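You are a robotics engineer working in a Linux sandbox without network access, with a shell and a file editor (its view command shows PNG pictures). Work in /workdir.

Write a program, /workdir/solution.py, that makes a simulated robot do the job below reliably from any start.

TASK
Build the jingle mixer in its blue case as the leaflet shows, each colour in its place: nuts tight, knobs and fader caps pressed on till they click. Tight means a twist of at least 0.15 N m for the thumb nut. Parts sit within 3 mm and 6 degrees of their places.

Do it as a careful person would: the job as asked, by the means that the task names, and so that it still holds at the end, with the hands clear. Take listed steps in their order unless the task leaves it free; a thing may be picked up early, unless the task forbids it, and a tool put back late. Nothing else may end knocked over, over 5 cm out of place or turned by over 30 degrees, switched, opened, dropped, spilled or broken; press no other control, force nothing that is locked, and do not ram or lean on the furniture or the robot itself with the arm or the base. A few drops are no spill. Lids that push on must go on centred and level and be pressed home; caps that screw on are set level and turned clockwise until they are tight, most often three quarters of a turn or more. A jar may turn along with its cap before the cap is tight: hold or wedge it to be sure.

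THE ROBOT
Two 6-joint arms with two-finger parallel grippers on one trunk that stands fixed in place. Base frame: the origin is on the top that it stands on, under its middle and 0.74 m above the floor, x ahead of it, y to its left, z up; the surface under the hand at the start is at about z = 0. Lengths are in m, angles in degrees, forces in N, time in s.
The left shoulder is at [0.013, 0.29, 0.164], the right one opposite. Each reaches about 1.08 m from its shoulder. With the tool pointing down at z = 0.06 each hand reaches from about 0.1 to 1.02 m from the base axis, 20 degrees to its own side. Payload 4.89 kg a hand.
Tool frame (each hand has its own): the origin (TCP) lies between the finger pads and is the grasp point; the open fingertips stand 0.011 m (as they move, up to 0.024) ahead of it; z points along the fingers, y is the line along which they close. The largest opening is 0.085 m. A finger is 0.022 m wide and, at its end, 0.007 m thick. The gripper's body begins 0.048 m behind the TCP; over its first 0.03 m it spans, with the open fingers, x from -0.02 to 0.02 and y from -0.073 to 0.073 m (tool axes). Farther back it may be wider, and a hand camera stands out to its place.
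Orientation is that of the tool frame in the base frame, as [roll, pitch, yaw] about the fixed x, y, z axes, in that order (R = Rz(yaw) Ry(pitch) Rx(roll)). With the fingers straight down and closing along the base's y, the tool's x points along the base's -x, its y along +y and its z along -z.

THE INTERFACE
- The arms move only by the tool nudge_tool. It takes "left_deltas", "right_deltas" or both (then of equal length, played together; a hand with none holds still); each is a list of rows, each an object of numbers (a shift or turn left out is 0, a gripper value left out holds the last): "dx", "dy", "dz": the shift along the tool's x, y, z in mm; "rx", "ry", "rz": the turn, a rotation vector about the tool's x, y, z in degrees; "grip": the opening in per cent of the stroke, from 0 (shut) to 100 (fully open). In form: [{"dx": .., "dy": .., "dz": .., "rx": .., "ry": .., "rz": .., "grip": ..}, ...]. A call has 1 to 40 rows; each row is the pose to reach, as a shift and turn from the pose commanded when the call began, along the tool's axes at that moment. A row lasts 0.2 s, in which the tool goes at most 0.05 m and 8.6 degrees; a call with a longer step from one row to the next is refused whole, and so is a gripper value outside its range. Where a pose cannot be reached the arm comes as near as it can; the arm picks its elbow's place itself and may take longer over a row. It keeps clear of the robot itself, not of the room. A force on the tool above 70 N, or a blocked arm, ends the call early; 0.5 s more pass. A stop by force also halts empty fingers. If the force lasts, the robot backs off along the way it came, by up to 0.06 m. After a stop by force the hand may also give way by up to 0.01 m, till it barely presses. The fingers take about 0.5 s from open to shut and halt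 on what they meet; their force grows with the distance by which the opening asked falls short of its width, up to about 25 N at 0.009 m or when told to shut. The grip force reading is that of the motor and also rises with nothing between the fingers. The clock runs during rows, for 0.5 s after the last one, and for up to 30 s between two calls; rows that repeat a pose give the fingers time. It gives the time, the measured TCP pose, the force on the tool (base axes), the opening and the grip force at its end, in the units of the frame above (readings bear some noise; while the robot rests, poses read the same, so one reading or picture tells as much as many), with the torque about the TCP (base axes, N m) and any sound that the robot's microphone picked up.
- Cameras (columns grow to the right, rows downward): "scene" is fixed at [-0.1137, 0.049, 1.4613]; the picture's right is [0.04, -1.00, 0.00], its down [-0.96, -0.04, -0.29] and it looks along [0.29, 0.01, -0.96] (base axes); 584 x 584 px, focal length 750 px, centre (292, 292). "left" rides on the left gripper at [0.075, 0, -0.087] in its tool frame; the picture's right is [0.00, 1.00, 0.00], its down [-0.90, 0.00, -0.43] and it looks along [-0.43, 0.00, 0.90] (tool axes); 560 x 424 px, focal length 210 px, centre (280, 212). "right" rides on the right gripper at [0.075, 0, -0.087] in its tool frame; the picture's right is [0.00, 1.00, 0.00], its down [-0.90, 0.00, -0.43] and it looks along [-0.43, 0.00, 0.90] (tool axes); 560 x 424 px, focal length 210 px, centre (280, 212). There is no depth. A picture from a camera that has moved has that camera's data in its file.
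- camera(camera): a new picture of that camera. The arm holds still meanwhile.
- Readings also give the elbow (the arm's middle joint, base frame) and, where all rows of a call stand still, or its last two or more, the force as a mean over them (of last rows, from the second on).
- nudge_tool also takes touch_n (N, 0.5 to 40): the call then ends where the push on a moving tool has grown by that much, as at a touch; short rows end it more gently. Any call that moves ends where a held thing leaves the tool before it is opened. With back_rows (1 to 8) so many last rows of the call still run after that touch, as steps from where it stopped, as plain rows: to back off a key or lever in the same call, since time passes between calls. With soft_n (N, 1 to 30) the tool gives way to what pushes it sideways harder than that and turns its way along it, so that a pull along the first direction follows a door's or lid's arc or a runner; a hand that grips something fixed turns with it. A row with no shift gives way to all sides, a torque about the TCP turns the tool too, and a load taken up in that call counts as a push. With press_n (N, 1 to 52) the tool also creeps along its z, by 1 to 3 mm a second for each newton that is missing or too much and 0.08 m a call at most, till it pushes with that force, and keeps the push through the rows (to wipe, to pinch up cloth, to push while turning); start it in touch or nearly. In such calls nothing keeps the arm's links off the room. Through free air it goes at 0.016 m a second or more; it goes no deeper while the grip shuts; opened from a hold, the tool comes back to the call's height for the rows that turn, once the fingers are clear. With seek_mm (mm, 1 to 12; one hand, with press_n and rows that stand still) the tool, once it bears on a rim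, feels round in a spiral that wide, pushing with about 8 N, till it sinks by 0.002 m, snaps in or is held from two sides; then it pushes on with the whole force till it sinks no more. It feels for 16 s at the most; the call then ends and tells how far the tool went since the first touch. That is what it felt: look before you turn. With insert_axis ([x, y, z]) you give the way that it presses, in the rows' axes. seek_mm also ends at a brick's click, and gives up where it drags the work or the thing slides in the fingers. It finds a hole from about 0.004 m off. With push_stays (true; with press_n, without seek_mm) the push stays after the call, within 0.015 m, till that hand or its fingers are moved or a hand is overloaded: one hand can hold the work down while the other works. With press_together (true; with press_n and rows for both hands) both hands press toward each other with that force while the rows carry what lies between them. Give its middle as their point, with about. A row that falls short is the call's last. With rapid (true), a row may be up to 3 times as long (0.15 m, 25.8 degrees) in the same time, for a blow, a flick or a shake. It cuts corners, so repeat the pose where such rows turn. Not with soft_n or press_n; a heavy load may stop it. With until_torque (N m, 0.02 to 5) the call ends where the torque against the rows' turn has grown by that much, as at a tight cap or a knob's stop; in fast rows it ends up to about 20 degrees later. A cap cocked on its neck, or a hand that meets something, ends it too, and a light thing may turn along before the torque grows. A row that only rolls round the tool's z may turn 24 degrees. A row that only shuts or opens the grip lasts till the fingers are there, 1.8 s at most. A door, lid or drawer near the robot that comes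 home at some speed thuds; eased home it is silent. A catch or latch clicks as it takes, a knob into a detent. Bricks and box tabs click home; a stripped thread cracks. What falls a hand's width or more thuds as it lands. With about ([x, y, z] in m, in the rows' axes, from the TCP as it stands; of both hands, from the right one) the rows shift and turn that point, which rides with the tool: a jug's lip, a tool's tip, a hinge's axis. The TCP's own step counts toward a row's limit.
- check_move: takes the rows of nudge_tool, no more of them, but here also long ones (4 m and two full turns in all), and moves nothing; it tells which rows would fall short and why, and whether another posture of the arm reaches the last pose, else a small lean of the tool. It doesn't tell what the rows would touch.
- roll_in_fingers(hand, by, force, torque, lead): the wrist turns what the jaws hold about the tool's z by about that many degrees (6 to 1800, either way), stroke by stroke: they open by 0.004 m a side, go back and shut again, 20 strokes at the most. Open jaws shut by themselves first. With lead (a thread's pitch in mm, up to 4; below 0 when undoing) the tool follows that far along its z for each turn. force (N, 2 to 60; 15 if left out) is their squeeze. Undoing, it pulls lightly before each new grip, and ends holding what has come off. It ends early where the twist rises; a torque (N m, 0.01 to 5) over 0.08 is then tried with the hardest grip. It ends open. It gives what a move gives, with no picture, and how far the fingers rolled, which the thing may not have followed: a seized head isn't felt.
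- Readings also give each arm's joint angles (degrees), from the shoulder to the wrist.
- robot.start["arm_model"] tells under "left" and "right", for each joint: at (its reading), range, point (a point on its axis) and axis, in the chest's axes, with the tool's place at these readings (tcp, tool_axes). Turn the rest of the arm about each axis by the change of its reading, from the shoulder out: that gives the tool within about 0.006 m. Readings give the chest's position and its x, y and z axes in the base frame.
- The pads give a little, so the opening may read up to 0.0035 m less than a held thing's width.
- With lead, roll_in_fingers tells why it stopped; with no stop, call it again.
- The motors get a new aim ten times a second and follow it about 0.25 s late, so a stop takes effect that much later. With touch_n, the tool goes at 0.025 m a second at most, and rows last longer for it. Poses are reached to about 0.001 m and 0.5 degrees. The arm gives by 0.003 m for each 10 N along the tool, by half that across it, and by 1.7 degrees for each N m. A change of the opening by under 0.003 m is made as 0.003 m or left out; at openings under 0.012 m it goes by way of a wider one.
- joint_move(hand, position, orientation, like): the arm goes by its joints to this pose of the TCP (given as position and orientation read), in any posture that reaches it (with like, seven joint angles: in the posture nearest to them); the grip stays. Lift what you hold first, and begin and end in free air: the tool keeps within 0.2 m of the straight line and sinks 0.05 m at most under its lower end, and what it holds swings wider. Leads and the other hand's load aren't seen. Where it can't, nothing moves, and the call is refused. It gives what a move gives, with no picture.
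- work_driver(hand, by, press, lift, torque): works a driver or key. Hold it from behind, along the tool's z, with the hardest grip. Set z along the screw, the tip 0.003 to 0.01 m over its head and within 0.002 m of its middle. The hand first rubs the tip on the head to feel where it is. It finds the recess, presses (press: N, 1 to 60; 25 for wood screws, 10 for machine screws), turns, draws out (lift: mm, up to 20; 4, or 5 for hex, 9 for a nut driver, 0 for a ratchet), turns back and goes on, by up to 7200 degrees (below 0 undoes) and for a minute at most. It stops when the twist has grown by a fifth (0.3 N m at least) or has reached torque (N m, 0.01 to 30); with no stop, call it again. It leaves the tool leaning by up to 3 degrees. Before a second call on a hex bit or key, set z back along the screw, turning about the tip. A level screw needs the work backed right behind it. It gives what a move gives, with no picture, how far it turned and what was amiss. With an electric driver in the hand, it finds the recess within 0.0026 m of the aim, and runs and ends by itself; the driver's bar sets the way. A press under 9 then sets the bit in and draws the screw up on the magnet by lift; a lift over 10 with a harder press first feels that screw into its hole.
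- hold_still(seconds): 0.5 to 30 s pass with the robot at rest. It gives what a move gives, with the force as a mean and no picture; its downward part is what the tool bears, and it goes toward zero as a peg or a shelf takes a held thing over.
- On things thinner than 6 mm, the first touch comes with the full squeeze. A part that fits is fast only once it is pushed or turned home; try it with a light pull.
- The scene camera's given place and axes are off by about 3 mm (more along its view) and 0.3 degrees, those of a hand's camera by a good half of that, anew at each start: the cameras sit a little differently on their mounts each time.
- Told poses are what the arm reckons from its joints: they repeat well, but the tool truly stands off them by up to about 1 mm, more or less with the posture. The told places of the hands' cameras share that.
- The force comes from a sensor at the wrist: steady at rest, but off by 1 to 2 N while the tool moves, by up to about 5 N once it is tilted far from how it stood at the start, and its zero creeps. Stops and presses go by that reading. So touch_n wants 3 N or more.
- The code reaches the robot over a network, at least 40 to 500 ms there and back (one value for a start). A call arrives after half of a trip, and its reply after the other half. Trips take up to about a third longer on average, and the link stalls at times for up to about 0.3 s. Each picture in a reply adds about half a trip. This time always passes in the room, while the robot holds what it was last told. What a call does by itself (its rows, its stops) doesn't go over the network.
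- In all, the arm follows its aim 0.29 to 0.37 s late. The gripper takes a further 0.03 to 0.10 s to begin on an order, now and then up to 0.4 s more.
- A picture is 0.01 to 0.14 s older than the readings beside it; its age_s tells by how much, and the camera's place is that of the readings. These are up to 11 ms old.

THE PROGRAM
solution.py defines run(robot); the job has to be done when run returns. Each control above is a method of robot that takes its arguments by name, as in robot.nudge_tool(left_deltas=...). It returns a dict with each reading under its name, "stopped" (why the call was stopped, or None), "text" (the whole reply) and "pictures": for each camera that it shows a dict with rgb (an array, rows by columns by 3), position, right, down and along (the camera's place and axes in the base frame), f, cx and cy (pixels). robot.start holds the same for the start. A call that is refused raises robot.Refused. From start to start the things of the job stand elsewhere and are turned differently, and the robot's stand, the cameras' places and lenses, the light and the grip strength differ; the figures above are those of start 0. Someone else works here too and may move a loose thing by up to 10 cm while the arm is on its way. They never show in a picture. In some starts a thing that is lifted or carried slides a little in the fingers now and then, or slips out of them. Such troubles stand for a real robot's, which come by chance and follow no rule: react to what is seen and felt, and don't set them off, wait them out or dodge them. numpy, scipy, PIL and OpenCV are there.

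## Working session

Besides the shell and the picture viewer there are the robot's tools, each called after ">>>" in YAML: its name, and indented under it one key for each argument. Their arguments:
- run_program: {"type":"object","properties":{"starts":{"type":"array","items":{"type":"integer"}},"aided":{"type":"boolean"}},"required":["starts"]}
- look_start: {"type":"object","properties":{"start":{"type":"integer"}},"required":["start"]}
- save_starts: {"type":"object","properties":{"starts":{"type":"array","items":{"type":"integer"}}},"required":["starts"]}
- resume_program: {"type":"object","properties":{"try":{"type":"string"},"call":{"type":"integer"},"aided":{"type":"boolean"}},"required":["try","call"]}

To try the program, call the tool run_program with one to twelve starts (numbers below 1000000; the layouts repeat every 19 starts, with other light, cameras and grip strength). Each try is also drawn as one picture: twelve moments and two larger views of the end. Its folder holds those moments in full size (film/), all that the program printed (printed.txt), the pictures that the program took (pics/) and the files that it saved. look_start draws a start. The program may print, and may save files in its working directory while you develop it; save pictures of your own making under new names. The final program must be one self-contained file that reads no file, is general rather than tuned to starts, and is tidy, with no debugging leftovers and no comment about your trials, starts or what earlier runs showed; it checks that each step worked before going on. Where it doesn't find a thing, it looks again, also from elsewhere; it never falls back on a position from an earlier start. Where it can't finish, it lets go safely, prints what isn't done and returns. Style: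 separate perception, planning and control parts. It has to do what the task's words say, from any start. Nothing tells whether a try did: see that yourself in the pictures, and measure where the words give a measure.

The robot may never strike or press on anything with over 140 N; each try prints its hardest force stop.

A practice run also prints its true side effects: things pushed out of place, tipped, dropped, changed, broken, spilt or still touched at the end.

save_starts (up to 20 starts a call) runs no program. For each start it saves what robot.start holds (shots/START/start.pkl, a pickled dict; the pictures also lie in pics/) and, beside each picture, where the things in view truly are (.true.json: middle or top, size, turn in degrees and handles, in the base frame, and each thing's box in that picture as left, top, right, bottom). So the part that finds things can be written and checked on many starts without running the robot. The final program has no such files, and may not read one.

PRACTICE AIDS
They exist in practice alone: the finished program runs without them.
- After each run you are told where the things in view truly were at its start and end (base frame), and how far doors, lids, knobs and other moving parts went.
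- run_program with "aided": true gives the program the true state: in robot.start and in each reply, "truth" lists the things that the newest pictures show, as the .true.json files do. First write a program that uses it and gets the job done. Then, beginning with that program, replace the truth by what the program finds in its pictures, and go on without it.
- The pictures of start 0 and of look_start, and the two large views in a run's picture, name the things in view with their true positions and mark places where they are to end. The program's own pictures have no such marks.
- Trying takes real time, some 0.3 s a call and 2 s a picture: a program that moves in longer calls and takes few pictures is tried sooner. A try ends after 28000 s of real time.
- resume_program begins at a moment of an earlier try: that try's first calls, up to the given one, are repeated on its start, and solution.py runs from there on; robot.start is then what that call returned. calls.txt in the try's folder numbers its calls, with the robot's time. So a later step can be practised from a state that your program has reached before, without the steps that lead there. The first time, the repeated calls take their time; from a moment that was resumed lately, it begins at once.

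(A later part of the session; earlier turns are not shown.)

View /workdir/tmp/m0.png

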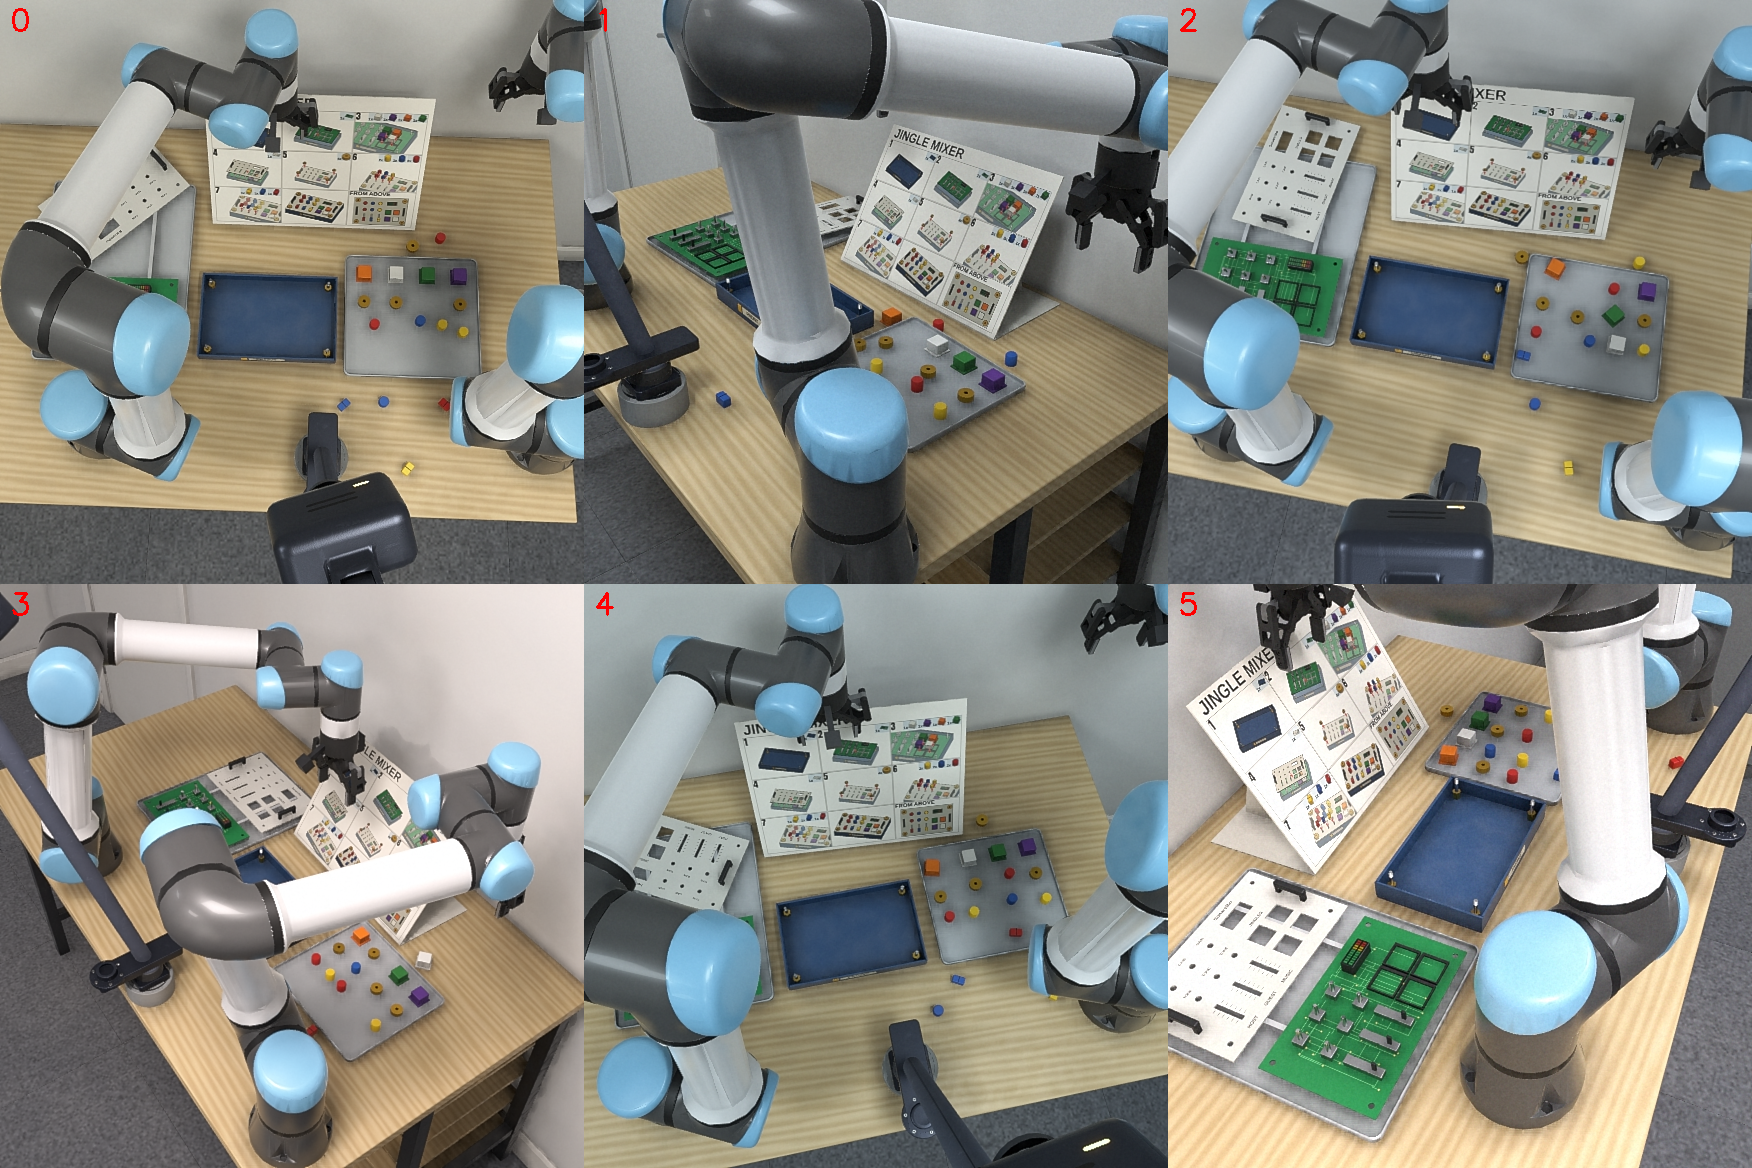

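View /workdir/tmp/m1.png

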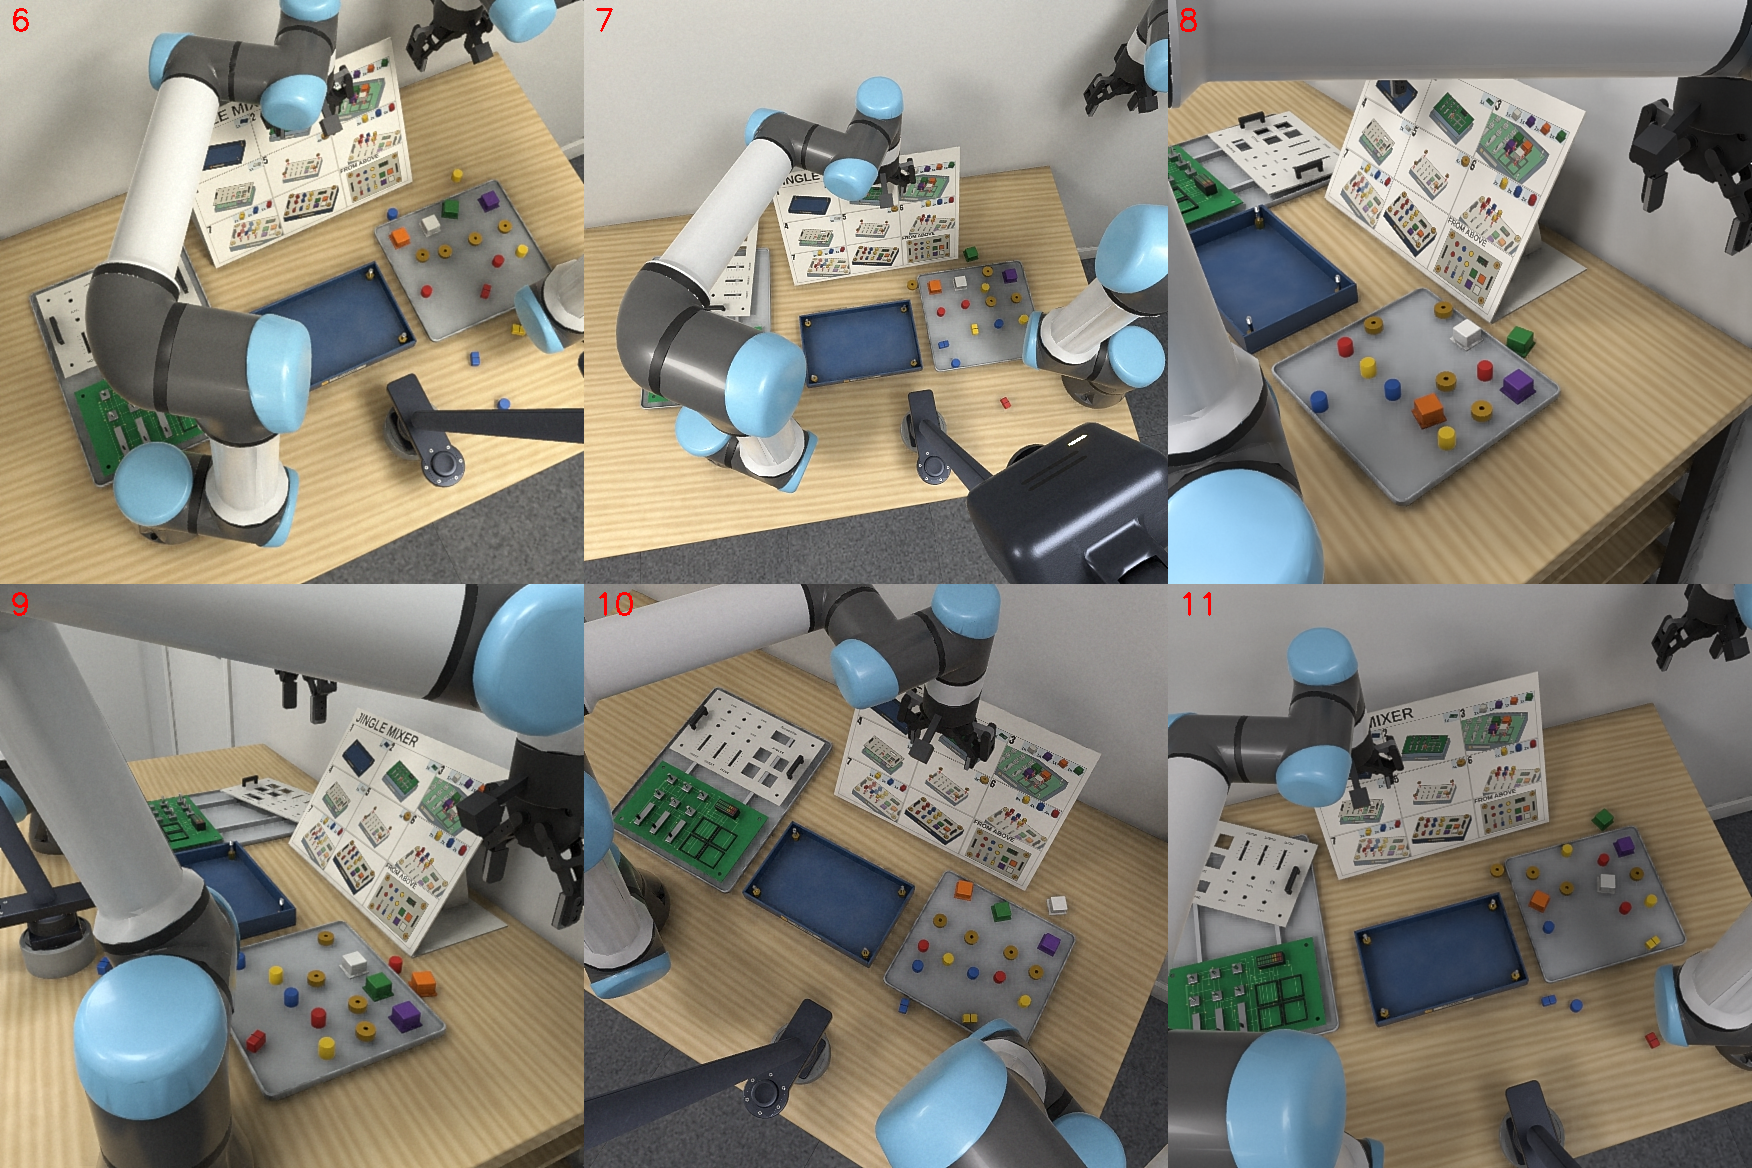

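View /workdir/tmp/m2.png

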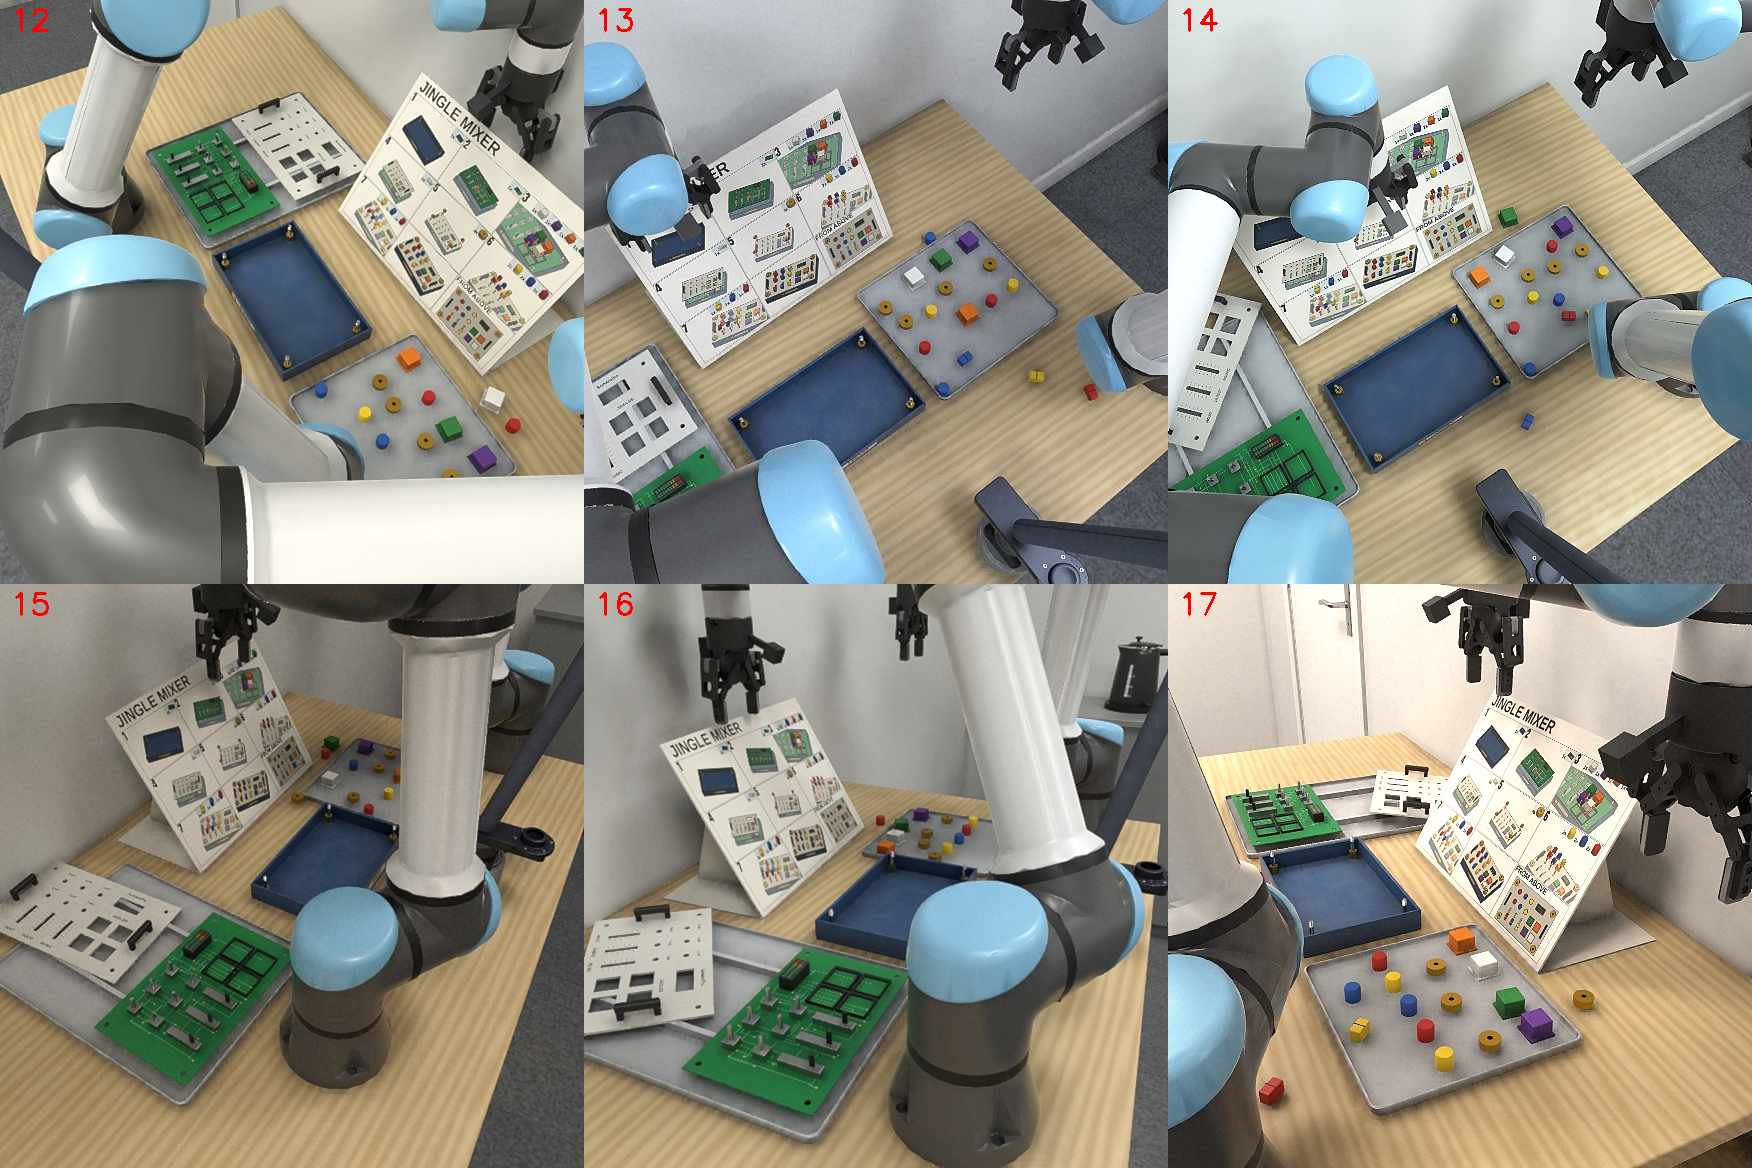

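```bash
cd /workdir; cat > tmp/tr.py <<'E'
import json
names={}
for s in range(20):
    T={}
    for c in ['scene','left','right']:
        d=json.load(open(f'shots/{s}/pics/000_{c}.true.json'))
        for k in d:
            if k not in('time_s','things'): print('extra',k,d[k])
        for t in d['things']:
            T[(t['name'],tuple(t['centre']))]=t
            names.setdefault(t['name'],t)
    print(s,len(T),'; '.join(f"{''.join(w[0] for w in t['name'].split())} {t['centre'][0]:.2f},{t['centre'][1]:.2f},{t['foot_top_z'][0]:.3f} y{t['yaw']:.0f} t{t['tilt']}" for t in T.values() if t['name'] in('circuit board','front panel') or 'fader' in t['name'] or t['tilt']))
for n,t in names.items(): print(t)
E
python3 tmp/tr.py
```

```text
0 16 cb 0.27,0.42,0.016 y-90 t0; fp 0.52,0.44,0.016 y133 t0
1 16 cb 0.33,0.43,0.016 y-86 t0; fp 0.59,0.41,0.011 y-4 t2; bfc 0.09,-0.06,0.000 y2 t0
2 16 cb 0.32,0.42,0.016 y-90 t0; fp 0.56,0.43,0.016 y-7 t0
3 16 cb 0.33,0.39,0.016 y-91 t0; fp 0.52,0.38,0.016 y-91 t0; rfc 0.21,-0.28,0.000 y99 t0
4 16 cb 0.27,0.38,0.016 y-90 t0; fp 0.50,0.39,0.016 y62 t0
5 16 cb 0.27,0.42,0.016 y-90 t0; fp 0.46,0.42,0.016 y-90 t0; rfc 0.02,-0.25,0.000 y140 t0
6 16 cb 0.22,0.38,0.016 y-90 t0; fp 0.41,0.39,0.016 y-90 t0
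7 16 cb 0.23,0.47,0.016 y-94 t0; fp 0.47,0.43,0.010 y-8 t2
8 16 cb 0.32,0.42,0.016 y-90 t0; fp 0.53,0.42,0.016 y86 t0
9 16 cb 0.27,0.38,0.016 y-90 t0; fp 0.55,0.38,0.000 y114 t6
10 16 cb 0.27,0.42,0.016 y-90 t0; fp 0.46,0.42,0.016 y-90 t0
11 16 cb 0.35,0.40,0.016 y-92 t0; fp 0.59,0.38,0.016 y59 t0
12 16 cb 0.28,0.38,0.016 y-88 t0; fp 0.47,0.39,0.016 y-88 t0
13 16 cb 0.32,0.42,0.016 y-90 t0; fp 0.51,0.42,0.016 y-90 t0
14 16 cb 0.27,0.33,0.016 y-90 t0; fp 0.52,0.32,0.016 y-47 t0
15 16 cb 0.26,0.45,0.016 y-93 t0; fp 0.51,0.43,0.016 y-177 t0
16 16 cb 0.27,0.38,0.016 y-90 t0; fp 0.52,0.36,0.016 y128 t0
17 16 cb 0.32,0.40,0.016 y-92 t0; fp 0.59,0.38,0.000 y-113 t7
18 16 cb 0.27,0.38,0.016 y-91 t0; fp 0.55,0.38,0.000 y-106 t7; rfc 0.21,-0.30,0.004 y-106 t0
19 16 cb 0.27,0.42,0.016 y-90 t0; fp 0.52,0.44,0.016 y133 t0; bfc 0.10,-0.04,0.000 y42 t0
{'name': 'circuit board', 'centre': [0.265, 0.425, 0.032], 'size': [0.259, 0.159, 0.031], 'yaw': -90.0, 'tilt': 0, 'foot_top_z': [0.016, 0.047], 'box': [108, 277, 179, 303]}
{'name': 'front panel', 'centre': [0.522, 0.444, 0.029], 'size': [0.27, 0.17, 0.025], 'yaw': 133.0, 'tilt': 0, 'foot_top_z': [0.016, 0.041], 'box': [38, 146, 190, 261]}
{'name': 'green jingle pad', 'centre': [0.371, -0.208, 0.015], 'size': [0.032, 0.032, 0.022], 'yaw': -90.0, 'tilt': 0, 'foot_top_z': [0.004, 0.026], 'box': [419, 267, 435, 284]}
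{'name': 'orange jingle pad', 'centre': [0.371, -0.08, 0.015], 'size': [0.032, 0.032, 0.022], 'yaw': -90.0, 'tilt': 0, 'foot_top_z': [0.004, 0.026], 'box': [356, 265, 372, 282]}
{'name': 'purple jingle pad', 'centre': [0.371, -0.272, 0.015], 'size': [0.032, 0.032, 0.022], 'yaw': -90.0, 'tilt': 0, 'foot_top_z': [0.004, 0.026], 'box': [450, 268, 467, 285]}
{'name': 'white jingle pad', 'centre': [0.371, -0.144, 0.015], 'size': [0.032, 0.032, 0.022], 'yaw': -90.0, 'tilt': 0, 'foot_top_z': [0.004, 0.026], 'box': [387, 266, 403, 283]}
{'name': 'thumb nut', 'centre': [0.311, -0.08, 0.011], 'size': [0.025, 0.025, 0.014], 'yaw': -90.0, 'tilt': 0, 'foot_top_z': [0.004, 0.018], 'box': [358, 295, 371, 308]}
{'name': 'red knob', 'centre': [0.265, -0.101, 0.014], 'size': [0.02, 0.02, 0.019], 'yaw': -126.0, 'tilt': 0, 'foot_top_z': [0.004, 0.023], 'box': [369, 318, 380, 330]}
{'name': 'blue knob', 'centre': [0.275, -0.192, 0.014], 'size': [0.02, 0.02, 0.019], 'yaw': 16.0, 'tilt': 0, 'foot_top_z': [0.004, 0.023], 'box': [415, 315, 426, 327]}
{'name': 'yellow knob', 'centre': [0.268, -0.235, 0.014], 'size': [0.02, 0.02, 0.019], 'yaw': -116.0, 'tilt': 0, 'foot_top_z': [0.004, 0.023], 'box': [436, 319, 448, 331]}
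{'name': 'blue fader cap', 'centre': [0.085, -0.057, 0.008], 'size': [0.014, 0.024, 0.016], 'yaw': 2.0, 'tilt': 0, 'foot_top_z': [0.0, 0.016], 'box': [132, 391, 147, 408]}
{'name': 'red fader cap', 'centre': [0.206, -0.277, 0.008], 'size': [0.014, 0.024, 0.016], 'yaw': 99.0, 'tilt': 0, 'foot_top_z': [0.0, 0.016], 'box': [307, 441, 317, 453]}
{'name': 'mixer leaflet', 'centre': [0.51, 0.03, 0.133], 'size': [0.42, 0.193, 0.265], 'yaw': -90.0, 'tilt': 0, 'foot_top_z': [0.0, 0.265], 'box': [105, 52, 313, 291]}
{'name': 'mixer case', 'centre': [0.22, 0.11, 0.023], 'size': [0.27, 0.17, 0.046], 'yaw': -90.0, 'tilt': 0, 'foot_top_z': [0.0, 0.046], 'box': [250, 218, 400, 332]}
```

```bash
cd /workdir; mkdir -p dev; cat > dev/lib0.py <<'E'
import math, pickle, time
import numpy as np, cv2
from scipy.spatial.transform import Rotation as Rot

def rpy(o): return Rot.from_euler('xyz', o, degrees=True).as_matrix()
def Rz(a): return Rot.from_euler('z', a, degrees=True).as_matrix()
def Ry(a): return Rot.from_euler('y', a, degrees=True).as_matrix()
DOWN = np.diag([-1., 1., -1.])
def down(yaw=0., pitch=0.):
    return Rz(yaw) @ Ry(-pitch) @ DOWN

class Bot:
    def __init__(s, robot):
        s.r = robot; s.last = robot.start; s.n = 0
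    def pose(s, h):
        return np.array(s.last[h+'_position']), rpy(s.last[h+'_orientation'])
    def call(s, name, **kw):
        s.last = getattr(s.r, name)(**kw)
        return s.last
    def rows(s, h, p, R=None, grip=None, step=0.04, turn=8., hold=0):
        p0, R0 = s.pose(h)
        R = R0 if R is None else R
        d = R0.T @ (np.array(p) - p0); rv = Rot.from_matrix(R0.T @ R).as_rotvec(degrees=True)
        n = max(1, math.ceil(np.linalg.norm(d)/step), math.ceil(np.linalg.norm(rv)/turn))
        rows = []
        for i in list(range(1, n+1)) + [n]*hold:
            a = i/n
            r = dict(zip(('dx','dy','dz','rx','ry','rz'), map(float, [*(d*a*1000), *(rv*a)])))
            if grip is not None: r['grip'] = float(grip)
            rows.append(r)
        return rows
    def go(s, h, p, R=None, grip=None, step=0.04, turn=8., hold=0, **kw):
        r = s.call('nudge_tool', **{h+'_deltas': s.rows(h, p, R, grip, step, turn, hold)}, **kw)
        q, Q = s.pose(h)
        print('go', h, np.round(p,4), '->', q, r[h+'_orientation'], 'F', r[h+'_force'], 'w', r[h+'_gripper_width'], r['stopped'], list(r['pictures']), 't', r['t'])
        return r
    def shot(s, cam, name):
        r = s.r.camera(camera=cam)
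        pickle.dump(r, open(f'{name}.pkl', 'wb'))
        cv2.imwrite(f'{name}.png', r['pictures'][cam]['rgb'][..., ::-1])
        return r
E
cat dev/lib0.py > solution.py; cat >> solution.py <<'E'

def run(robot):
    b = Bot(robot)
    print([a for a in dir(robot) if not a.startswith('_')])
    print(robot.start.get('truth'))
    r = b.go('left', [0.40, 0.1, 0.30], down(0, 0))
    print(r['text']); print(r.keys())
    r = b.shot('left', 'a0'); print(r['text']); print(r.keys()); print(r.get('truth'))
    b.go('left', [0.40, 0.03, 0.27], down(0, 35)); b.shot('left', 'leaf0')
    for i,(y,z) in enumerate([(0.14,0.2),(0.0,0.2),(-0.13,0.2),(0.14,0.12),(0.0,0.12),(-0.13,0.12),(0.14,0.04),(0.0,0.04),(-0.13,0.04)]):
        tgt = np.array([0.47+z*0.52, y, z])
        R = down(0, 35)
        cam = tgt + np.array([-0.09, 0, 0.085])
        b.go('left', cam - R @ np.array([0.075, 0, -0.087]) + np.array([-0.02,0,0.0]), R); b.shot('left', f'leaf{i+1}')
    b.go('left', [0.30, 0.10, 0.2], down(0, 0)); 
    b.go('left', [0.30, 0.10, 0.12], down(0, 0)); b.shot('left', 'case')
    b.go('left', [0.30, 0.42, 0.12], down(0, 0)); b.shot('left', 'board')
    b.go('left', [0.28, 0.36, 0.08], down(0, 0)); b.shot('left', 'board1')
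    b.go('left', [0.28, 0.48, 0.08], down(0, 0)); b.shot('left', 'board2')
    b.go('left', [0.55, 0.44, 0.14], down(0, 0)); b.shot('left', 'panel')
    b.go('right', [0.35, -0.18, 0.2], down(0, 0)); b.shot('right', 'tray')
    b.go('right', [0.35, -0.18, 0.07], down(0, 0)); b.shot('right', 'tray1')
    b.go('right', [0.35, -0.18, 0.2], down(0, 0))
    b.go('right', [0.2, -0.15, 0.2], down(90, 0)); b.shot('right', 'near')
    b.shot('scene', 'scene')
E
```

```text
(no output)
```

>>> run_program:
  starts: [0]
  aided: true

```text
start 0: the program ran to its end; ended at 41 s after 41 calls; force stops 0; side effects: none; picture: runs/003_start0/film.png
truly, at the start (base frame, m): circuit board middle [0.265, 0.425, 0.032], turned -90.0 degrees; front panel middle [0.522, 0.444, 0.029], turned 133.0 degrees; green jingle pad middle [0.371, -0.208, 0.015], turned -90.0 degrees; orange jingle pad middle [0.371, -0.08, 0.015], turned -90.0 degrees; purple jingle pad middle [0.371, -0.272, 0.015], turned -90.0 degrees; white jingle pad middle [0.371, -0.144, 0.015], turned -90.0 degrees; thumb nut middle [0.311, -0.08, 0.011], turned -90.0 degrees; thumb nut middle [0.311, -0.144, 0.011], turned -90.0 degrees; thumb nut middle [0.434, -0.179, 0.007], turned -92.0 degrees; thumb nut middle [0.311, -0.272, 0.011], turned -90.0 degrees; red knob middle [0.265, -0.101, 0.014], turned -126.0 degrees; red knob middle [0.454, -0.237, 0.01], turned -6.0 degrees; blue knob middle [0.275, -0.192, 0.014], turned 16.0 degrees; blue knob middle [0.111, -0.119, 0.01], turned 52.0 degrees; yellow knob middle [0.268, -0.235, 0.014], turned -116.0 degrees; yellow knob middle [0.254, -0.276, 0.014], turned -90.0 degrees
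truly, at the end (base frame, m): circuit board middle [0.265, 0.425, 0.032], turned -90.0 degrees; front panel middle [0.522, 0.444, 0.029], turned 133.0 degrees; green jingle pad middle [0.371, -0.208, 0.015], turned -90.0 degrees; orange jingle pad middle [0.371, -0.08, 0.015], turned -90.0 degrees; purple jingle pad middle [0.371, -0.272, 0.015], turned -90.0 degrees; white jingle pad middle [0.371, -0.144, 0.015], turned -90.0 degrees; thumb nut middle [0.311, -0.08, 0.011], turned -90.0 degrees; thumb nut middle [0.311, -0.144, 0.011], turned -90.0 degrees; thumb nut middle [0.434, -0.179, 0.007], turned -92.0 degrees; thumb nut middle [0.311, -0.272, 0.011], turned -90.0 degrees; red knob middle [0.265, -0.101, 0.014], turned -126.0 degrees; red knob middle [0.454, -0.237, 0.01], turned -6.0 degrees; blue knob middle [0.275, -0.192, 0.014], turned 16.0 degrees; blue knob middle [0.111, -0.119, 0.01], turned 52.0 degrees; yellow knob middle [0.268, -0.235, 0.014], turned -116.0 degrees; yellow knob middle [0.254, -0.276, 0.014], turned -90.0 degrees
0.019], 'yaw': -90.0, 'tilt': 0, 'foot_top_z': [0.004, 0.023]}]
go left [0.4  0.03 0.27] -> [0.4001 0.0304 0.2696] [179.8, 34.6, 179.9] F [-0.5, 2.3, 0.5] w 0.0853 None [] t 3.5
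go left [0.5753 0.14   0.2568] -> [0.5761 0.1391 0.2571] [-179.5, 35.1, -179.9] F [-0.7, 2.6, 0.0] w 0.0853 None [] t 5.6
go left [0.5753 0.     0.2568] -> [ 5.745e-01 -4.000e-04  2.563e-01] [179.7, 35.1, 179.7] F [-0.3, 2.3, 0.8] w 0.0853 None [] t 7.4
go left [ 0.5753 -0.13    0.2568] -> [ 0.5759 -0.13    0.2562] [179.9, 34.9, -179.9] F [0.0, 2.9, 0.2] w 0.0853 None [] t 9.1
go left [0.5337 0.14   0.1768] -> [0.5344 0.1404 0.1771] [-179.7, 35.0, -179.9] F [-0.4, 2.2, 0.3] w 0.0853 None [] t 11.6
go left [0.5337 0.     0.1768] -> [ 0.5341 -0.0011  0.176 ] [179.9, 34.9, -179.9] F [-0.4, 2.6, 0.7] w 0.0853 None [] t 13.2
go left [ 0.5337 -0.13    0.1768] -> [ 0.533  -0.1295  0.176 ] [179.7, 35.3, 179.7] F [-0.1, 2.9, 0.6] w 0.0853 None [] t 14.9
go left [0.4921 0.14   0.0968] -> [0.4923 0.14   0.0967] [-179.6, 35.1, -179.8] F [-0.1, 2.6, 0.5] w 0.0853 None [] t 17.3
go left [0.4921 0.     0.0968] -> [ 4.919e-01 -1.000e-04  9.640e-02] [179.8, 35.0, -179.8] F [-0.4, 2.6, 0.9] w 0.0853 None [] t 19.0
go left [ 0.4921 -0.13    0.0968] -> [ 0.4914 -0.1301  0.0963] [179.7, 34.9, 179.7] F [-0.4, 2.7, 0.3] w 0.0853 None [] t 20.7
go left [0.3 0.1 0.2] -> [0.3008 0.1008 0.1991] [-179.4, 0.2, 179.7] F [-0.3, 0.0, 0.1] w 0.0853 None [] t 23.2
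go left [0.3  0.1  0.12] -> [0.2994 0.101  0.12  ] [179.7, -0.4, -179.9] F [0.3, -0.2, 0.4] w 0.0853 None [] t 24.3
go left [0.3  0.42 0.12] -> [0.3001 0.42   0.1202] [-179.7, 0.4, 180.0] F [0.0, -0.2, -0.4] w 0.0853 None [] t 26.8
go left [0.28 0.36 0.08] -> [0.2796 0.3606 0.0799] [179.7, -0.3, -179.9] F [0.3, 0.4, 0.0] w 0.0853 None [] t 28.0
go left [0.28 0.48 0.08] -> [0.2803 0.4791 0.0801] [-179.9, 0.3, 180.0] F [0.1, 0.0, -0.4] w 0.0853 None [] t 29.5
go left [0.55 0.44 0.14] -> [0.5508 0.4401 0.1384] [-180.0, -0.5, -179.9] F [-0.2, -0.5, 0.0] w 0.0853 None [] t 31.7
go right [ 0.35 -0.18  0.2 ] -> [ 0.3495 -0.1799  0.1997] [-179.9, 0.1, -180.0] F [0.8, -0.2, 0.1] w 0.0853 None [] t 34.2
go right [ 0.35 -0.18  0.07] -> [ 0.3502 -0.1794  0.0703] [-180.0, -0.1, -180.0] F [0.4, 0.0, 0.2] w 0.0853 None [] t 35.8
go right [ 0.35 -0.18  0.2 ] -> [ 0.3497 -0.1807  0.1997] [-180.0, 0.1, -180.0] F [0.3, -0.1, -0.5] w 0.0853 None [] t 37.5
go right [ 0.2  -0.15  0.2 ] -> [ 0.2003 -0.1501  0.2005] [-179.9, 0.2, -90.1] F [0.1, 0.1, 0.0] w 0.0853 None [] t 40.6
```

```bash
cd /workdir; ls runs/003_start0 runs/003_start0/pics; cut -c1-700 runs/003_start0/printed.txt | head -70; head -20 runs/003_start0/calls.txt | cut -c1-300; cd runs/003_start0; python3 -c "
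import cv2,numpy as np
im=cv2.imread('leaf0.png')[::-1,::-1]; cv2.imwrite('/workdir/tmp/a.png',cv2.resize(im,None,fx=3,fy=3,interpolation=cv2.INTER_CUBIC))
I=[cv2.imread(f'leaf{i}.png')[::-1,::-1] for i in range(1,10)]
cv2.imwrite('/workdir/tmp/b.png',np.vstack([np.hstack(I[i*3:i*3+3]) for i in range(3)]))
"
```

```text
runs/003_start0:
a0.pkl
a0.png
board.pkl
board.png
board1.pkl
board1.png
board2.pkl
board2.png
calls.txt
case.pkl
case.png
film
film.png
leaf0.pkl
leaf0.png
leaf1.pkl
leaf1.png
leaf2.pkl
leaf2.png
leaf3.pkl
leaf3.png
leaf4.pkl
leaf4.png
leaf5.pkl
leaf5.png
leaf6.pkl
leaf6.png
leaf7.pkl
leaf7.png
leaf8.pkl
leaf8.png
leaf9.pkl
leaf9.png
near.pkl
near.png
panel.pkl
panel.png
pics
printed.txt
scene.pkl
scene.png
solution.py
tray.pkl
tray.png
tray1.pkl
tray1.png

runs/003_start0/pics:
000_left.json
000_left.png
000_right.json
000_right.png
000_scene.json
000_scene.png
002_left.json
002_left.png
004_left.json
004_left.png
007_left.json
007_left.png
009_left.json
009_left.png
011_left.json
011_left.png
014_left.json
014_left.png
016_left.json
016_left.png
018_left.json
018_left.png
021_left.json
021_left.png
023_left.json
023_left.png
025_left.json
025_left.png
029_left.json
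029_left.png
031_left.json
031_left.png
033_left.json
033_left.png
036_left.json
036_left.png
038_left.json
038_left.png
040_right.json
040_right.png
043_right.json
043_right.png
046_right.json
046_right.png
047_scene.json
047_scene.png
['Refused', 'start']
[{'name': 'circuit board', 'centre': [0.265, 0.425, 0.032], 'size': [0.259, 0.159, 0.031], 'yaw': -90.0, 'tilt': 0, 'foot_top_z': [0.016, 0.047]}, {'name': 'front panel', 'centre': [0.522, 0.444, 0.029], 'size': [0.27, 0.17, 0.025], 'yaw': 133.0, 'tilt': 0, 'foot_top_z': [0.016, 0.041]}, {'name': 'green jingle pad', 'centre': [0.371, -0.208, 0.015], 'size': [0.032, 0.032, 0.022], 'yaw': -90.0, 'tilt': 0, 'foot_top_z': [0.004, 0.026]}, {'name': 'orange jingle pad', 'centre': [0.371, -0.08, 0.015], 'size': [0.032, 0.032, 0.022], 'yaw': -90.0, 'tilt': 0, 'foot_top_z': [0.004, 0.026]}, {'name': 'purple jingle pad', 'centre': [0.371, -0.272, 0.015], 'size': [0.032, 0.032, 0.022], 'yaw': -90.0, 't
go left [0.4 0.1 0.3] -> [0.3995 0.1003 0.3005] [-180.0, 0.1, -179.9] F [0.3, 0.2, -0.3] w 0.0853 None [] t 1.6
t: 1.6
left_position: [0.3995, 0.1003, 0.3005]
left_orientation: [-180.0, 0.1, -179.9]
left_force: [0.3, 0.2, -0.3]
left_wrist_torque: [-0.04, 0.08, -0.01]
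left_gripper_width: 0.0853
left_finger_force: 0.0
left_joint angles: [26.6, -5.8, 0.0, 102.3, 96.6, 90.0, 26.7]
left_elbow: [0.018, 0.433, 0.587]
right_position: [0.5937, -0.3337, 0.3006]
right_orientation: [-180.0, 0.0, -180.0]
right_force: [0.4, 0.0, -0.1]
right_wrist_torque: [-0.01, 0.07, -0.01]
right_gripper_width: 0.0853
right_finger_force: 0.1
right_joint angles: [-5.2, 4.6, 0.0, 92.0, 96.6, 90.0, -5.2]
right_elbow: [0.0949, -0.416, 0.5877]
left joints allow a turn about the tool's z of: [200.0, -140.0]
chest position: [-0.0002, -0.0002, 0.1641]
chest axes: [[1.0, 0.0001, 0.0], [-0.0001, 1.0, 0.0], [0.0, 0.0, 1.0]]
dict_keys(['stopped', 'text', 't', 'left_position', 'left_orientation', 'left_force', 'left_wrist_torque', 'left_gripper_width', 'left_finger_force', 'left_joint angles', 'left_elbow', 'right_position', 'right_orientation', 'right_force', 'right_wrist_torque', 'right_gripper_width', 'right_finger_force', 'right_joint angles', 'right_elbow', "left joints allow a turn about the tool's z of", 'chest position', 'chest axes', 'truth', 'pictures'])
taken
dict_keys(['stopped', 'text', 'taken', 'truth', 'pictures'])
[{'name': 'circuit board', 'centre': [0.265, 0.425, 0.032], 'size': [0.259, 0.159, 0.031], 'yaw': -90.0, 'tilt': 0, 'foot_top_z': [0.016, 0.047]}, {'name': 'front panel', 'centre': [0.522, 0.444, 0.029], 'size': [0.27, 0.17, 0.025], 'yaw': 133.0, 'tilt': 0, 'foot_top_z': [0.016, 0.041]}, {'name': 'green jingle pad', 'centre': [0.371, -0.208, 0.015], 'size': [0.032, 0.032, 0.022], 'yaw': -90.0, 'tilt': 0, 'foot_top_z': [0.004, 0.026]}, {'name': 'orange jingle pad', 'centre': [0.371, -0.08, 0.015], 'size': [0.032, 0.032, 0.022], 'yaw': -90.0, 'tilt': 0, 'foot_top_z': [0.004, 0.026]}, {'name': 'purple jingle pad', 'centre': [0.371, -0.272, 0.015], 'size':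 [0.032, 0.032, 0.022], 'yaw': -90.0, 't
go left [0.4  0.03 0.27] -> [0.4001 0.0304 0.2696] [179.8, 34.6, 179.9] F [-0.5, 2.3, 0.5] w 0.0853 None [] t 3.5
go left [0.5753 0.14   0.2568] -> [0.5761 0.1391 0.2571] [-179.5, 35.1, -179.9] F [-0.7, 2.6, 0.0] w 0.0853 None [] t 5.6
go left [0.5753 0.     0.2568] -> [ 5.745e-01 -4.000e-04  2.563e-01] [179.7, 35.1, 179.7] F [-0.3, 2.3, 0.8] w 0.0853 None [] t 7.4
go left [ 0.5753 -0.13    0.2568] -> [ 0.5759 -0.13    0.2562] [179.9, 34.9, -179.9] F [0.0, 2.9, 0.2] w 0.0853 None [] t 9.1
go left [0.5337 0.14   0.1768] -> [0.5344 0.1404 0.1771] [-179.7, 35.0, -179.9] F [-0.4, 2.2, 0.3] w 0.0853 None [] t 11.6
go left [0.5337 0.     0.1768] -> [ 0.5341 -0.0011  0.176 ] [179.9, 34.9, -179.9] F [-0.4, 2.6, 0.7] w 0.0853 None [] t 13.2
go left [ 0.5337 -0.13    0.1768] -> [ 0.533  -0.1295  0.176 ] [179.7, 35.3, 179.7] F [-0.1, 2.9, 0.6] w 0.0853 None [] t 14.9
go left [0.4921 0.14   0.0968] -> [0.4923 0.14   0.0967] [-179.6, 35.1, -179.8] F [-0.1, 2.6, 0.5] w 0.0853 None [] t 17.3
go left [0.4921 0.     0.0968] -> [ 4.919e-01 -1.000e-04  9.640e-02] [179.8, 35.0, -179.8] F [-0.4, 2.6, 0.9] w 0.0853 None [] t 19.0
go left [ 0.4921 -0.13    0.0968] -> [ 0.4914 -0.1301  0.0963] [179.7, 34.9, 179.7] F [-0.4, 2.7, 0.3] w 0.0853 None [] t 20.7
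go left [0.3 0.1 0.2] -> [0.3008 0.1008 0.1991] [-179.4, 0.2, 179.7] F [-0.3, 0.0, 0.1] w 0.0853 None [] t 23.2
go left [0.3  0.1  0.12] -> [0.2994 0.101  0.12  ] [179.7, -0.4, -179.9] F [0.3, -0.2, 0.4] w 0.0853 None [] t 24.3
go left [0.3  0.42 0.12] -> [0.3001 0.42   0.1202] [-179.7, 0.4, 180.0] F [0.0, -0.2, -0.4] w 0.0853 None [] t 26.8
go left [0.28 0.36 0.08] -> [0.2796 0.3606 0.0799] [179.7, -0.3, -179.9] F [0.3, 0.4, 0.0] w 0.0853 None [] t 28.0
go left [0.28 0.48 0.08] -> [0.2803 0.4791 0.0801] [-179.9, 0.3, 180.0] F [0.1, 0.0, -0.4] w 0.0853 None [] t 29.5
go left [0.55 0.44 0.14] -> [0.5508 0.4401 0.1384] [-180.0, -0.5, -179.9] F [-0.2, -0.5, 0.0] w 0.0853 None [] t 31.7
go right [ 0.35 -0.18  0.2 ] -> [ 0.3495 -0.1799  0.1997] [-179.9, 0.1, -180.0] F [0.8, -0.2, 0.1] w 0.0853 None [] t 34.2
go right [ 0.35 -0.18  0.07] -> [ 0.3502 -0.1794  0.0703] [-180.0, -0.1, -180.0] F [0.4, 0.0, 0.2] w 0.0853 None [] t 35.8
go right [ 0.35 -0.18  0.2 ] -> [ 0.3497 -0.1807  0.1997] [-180.0, 0.1, -180.0] F [0.3, -0.1, -0.5] w 0.0853 None [] t 37.5
go right [ 0.2  -0.15  0.2 ] -> [ 0.2003 -0.1501  0.2005] [-179.9, 0.2, -90.1] F [0.1, 0.1, 0.0] w 0.0853 None [] t 40.6
1 1.6 s nudge_tool
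2 1.8 s camera
3 3.5 s nudge_tool
4 3.6 s camera
5 5.6 s nudge_tool
6 5.7 s camera
7 7.4 s nudge_tool
8 7.5 s camera
9 9.1 s nudge_tool
10 9.2 s camera
11 11.6 s nudge_tool
12 11.7 s camera
13 13.2 s nudge_tool
14 13.3 s camera
15 14.9 s nudge_tool
16 15.0 s camera
17 17.3 s nudge_tool
18 17.4 s camera
19 19.0 s nudge_tool
20 19.1 s camera
```

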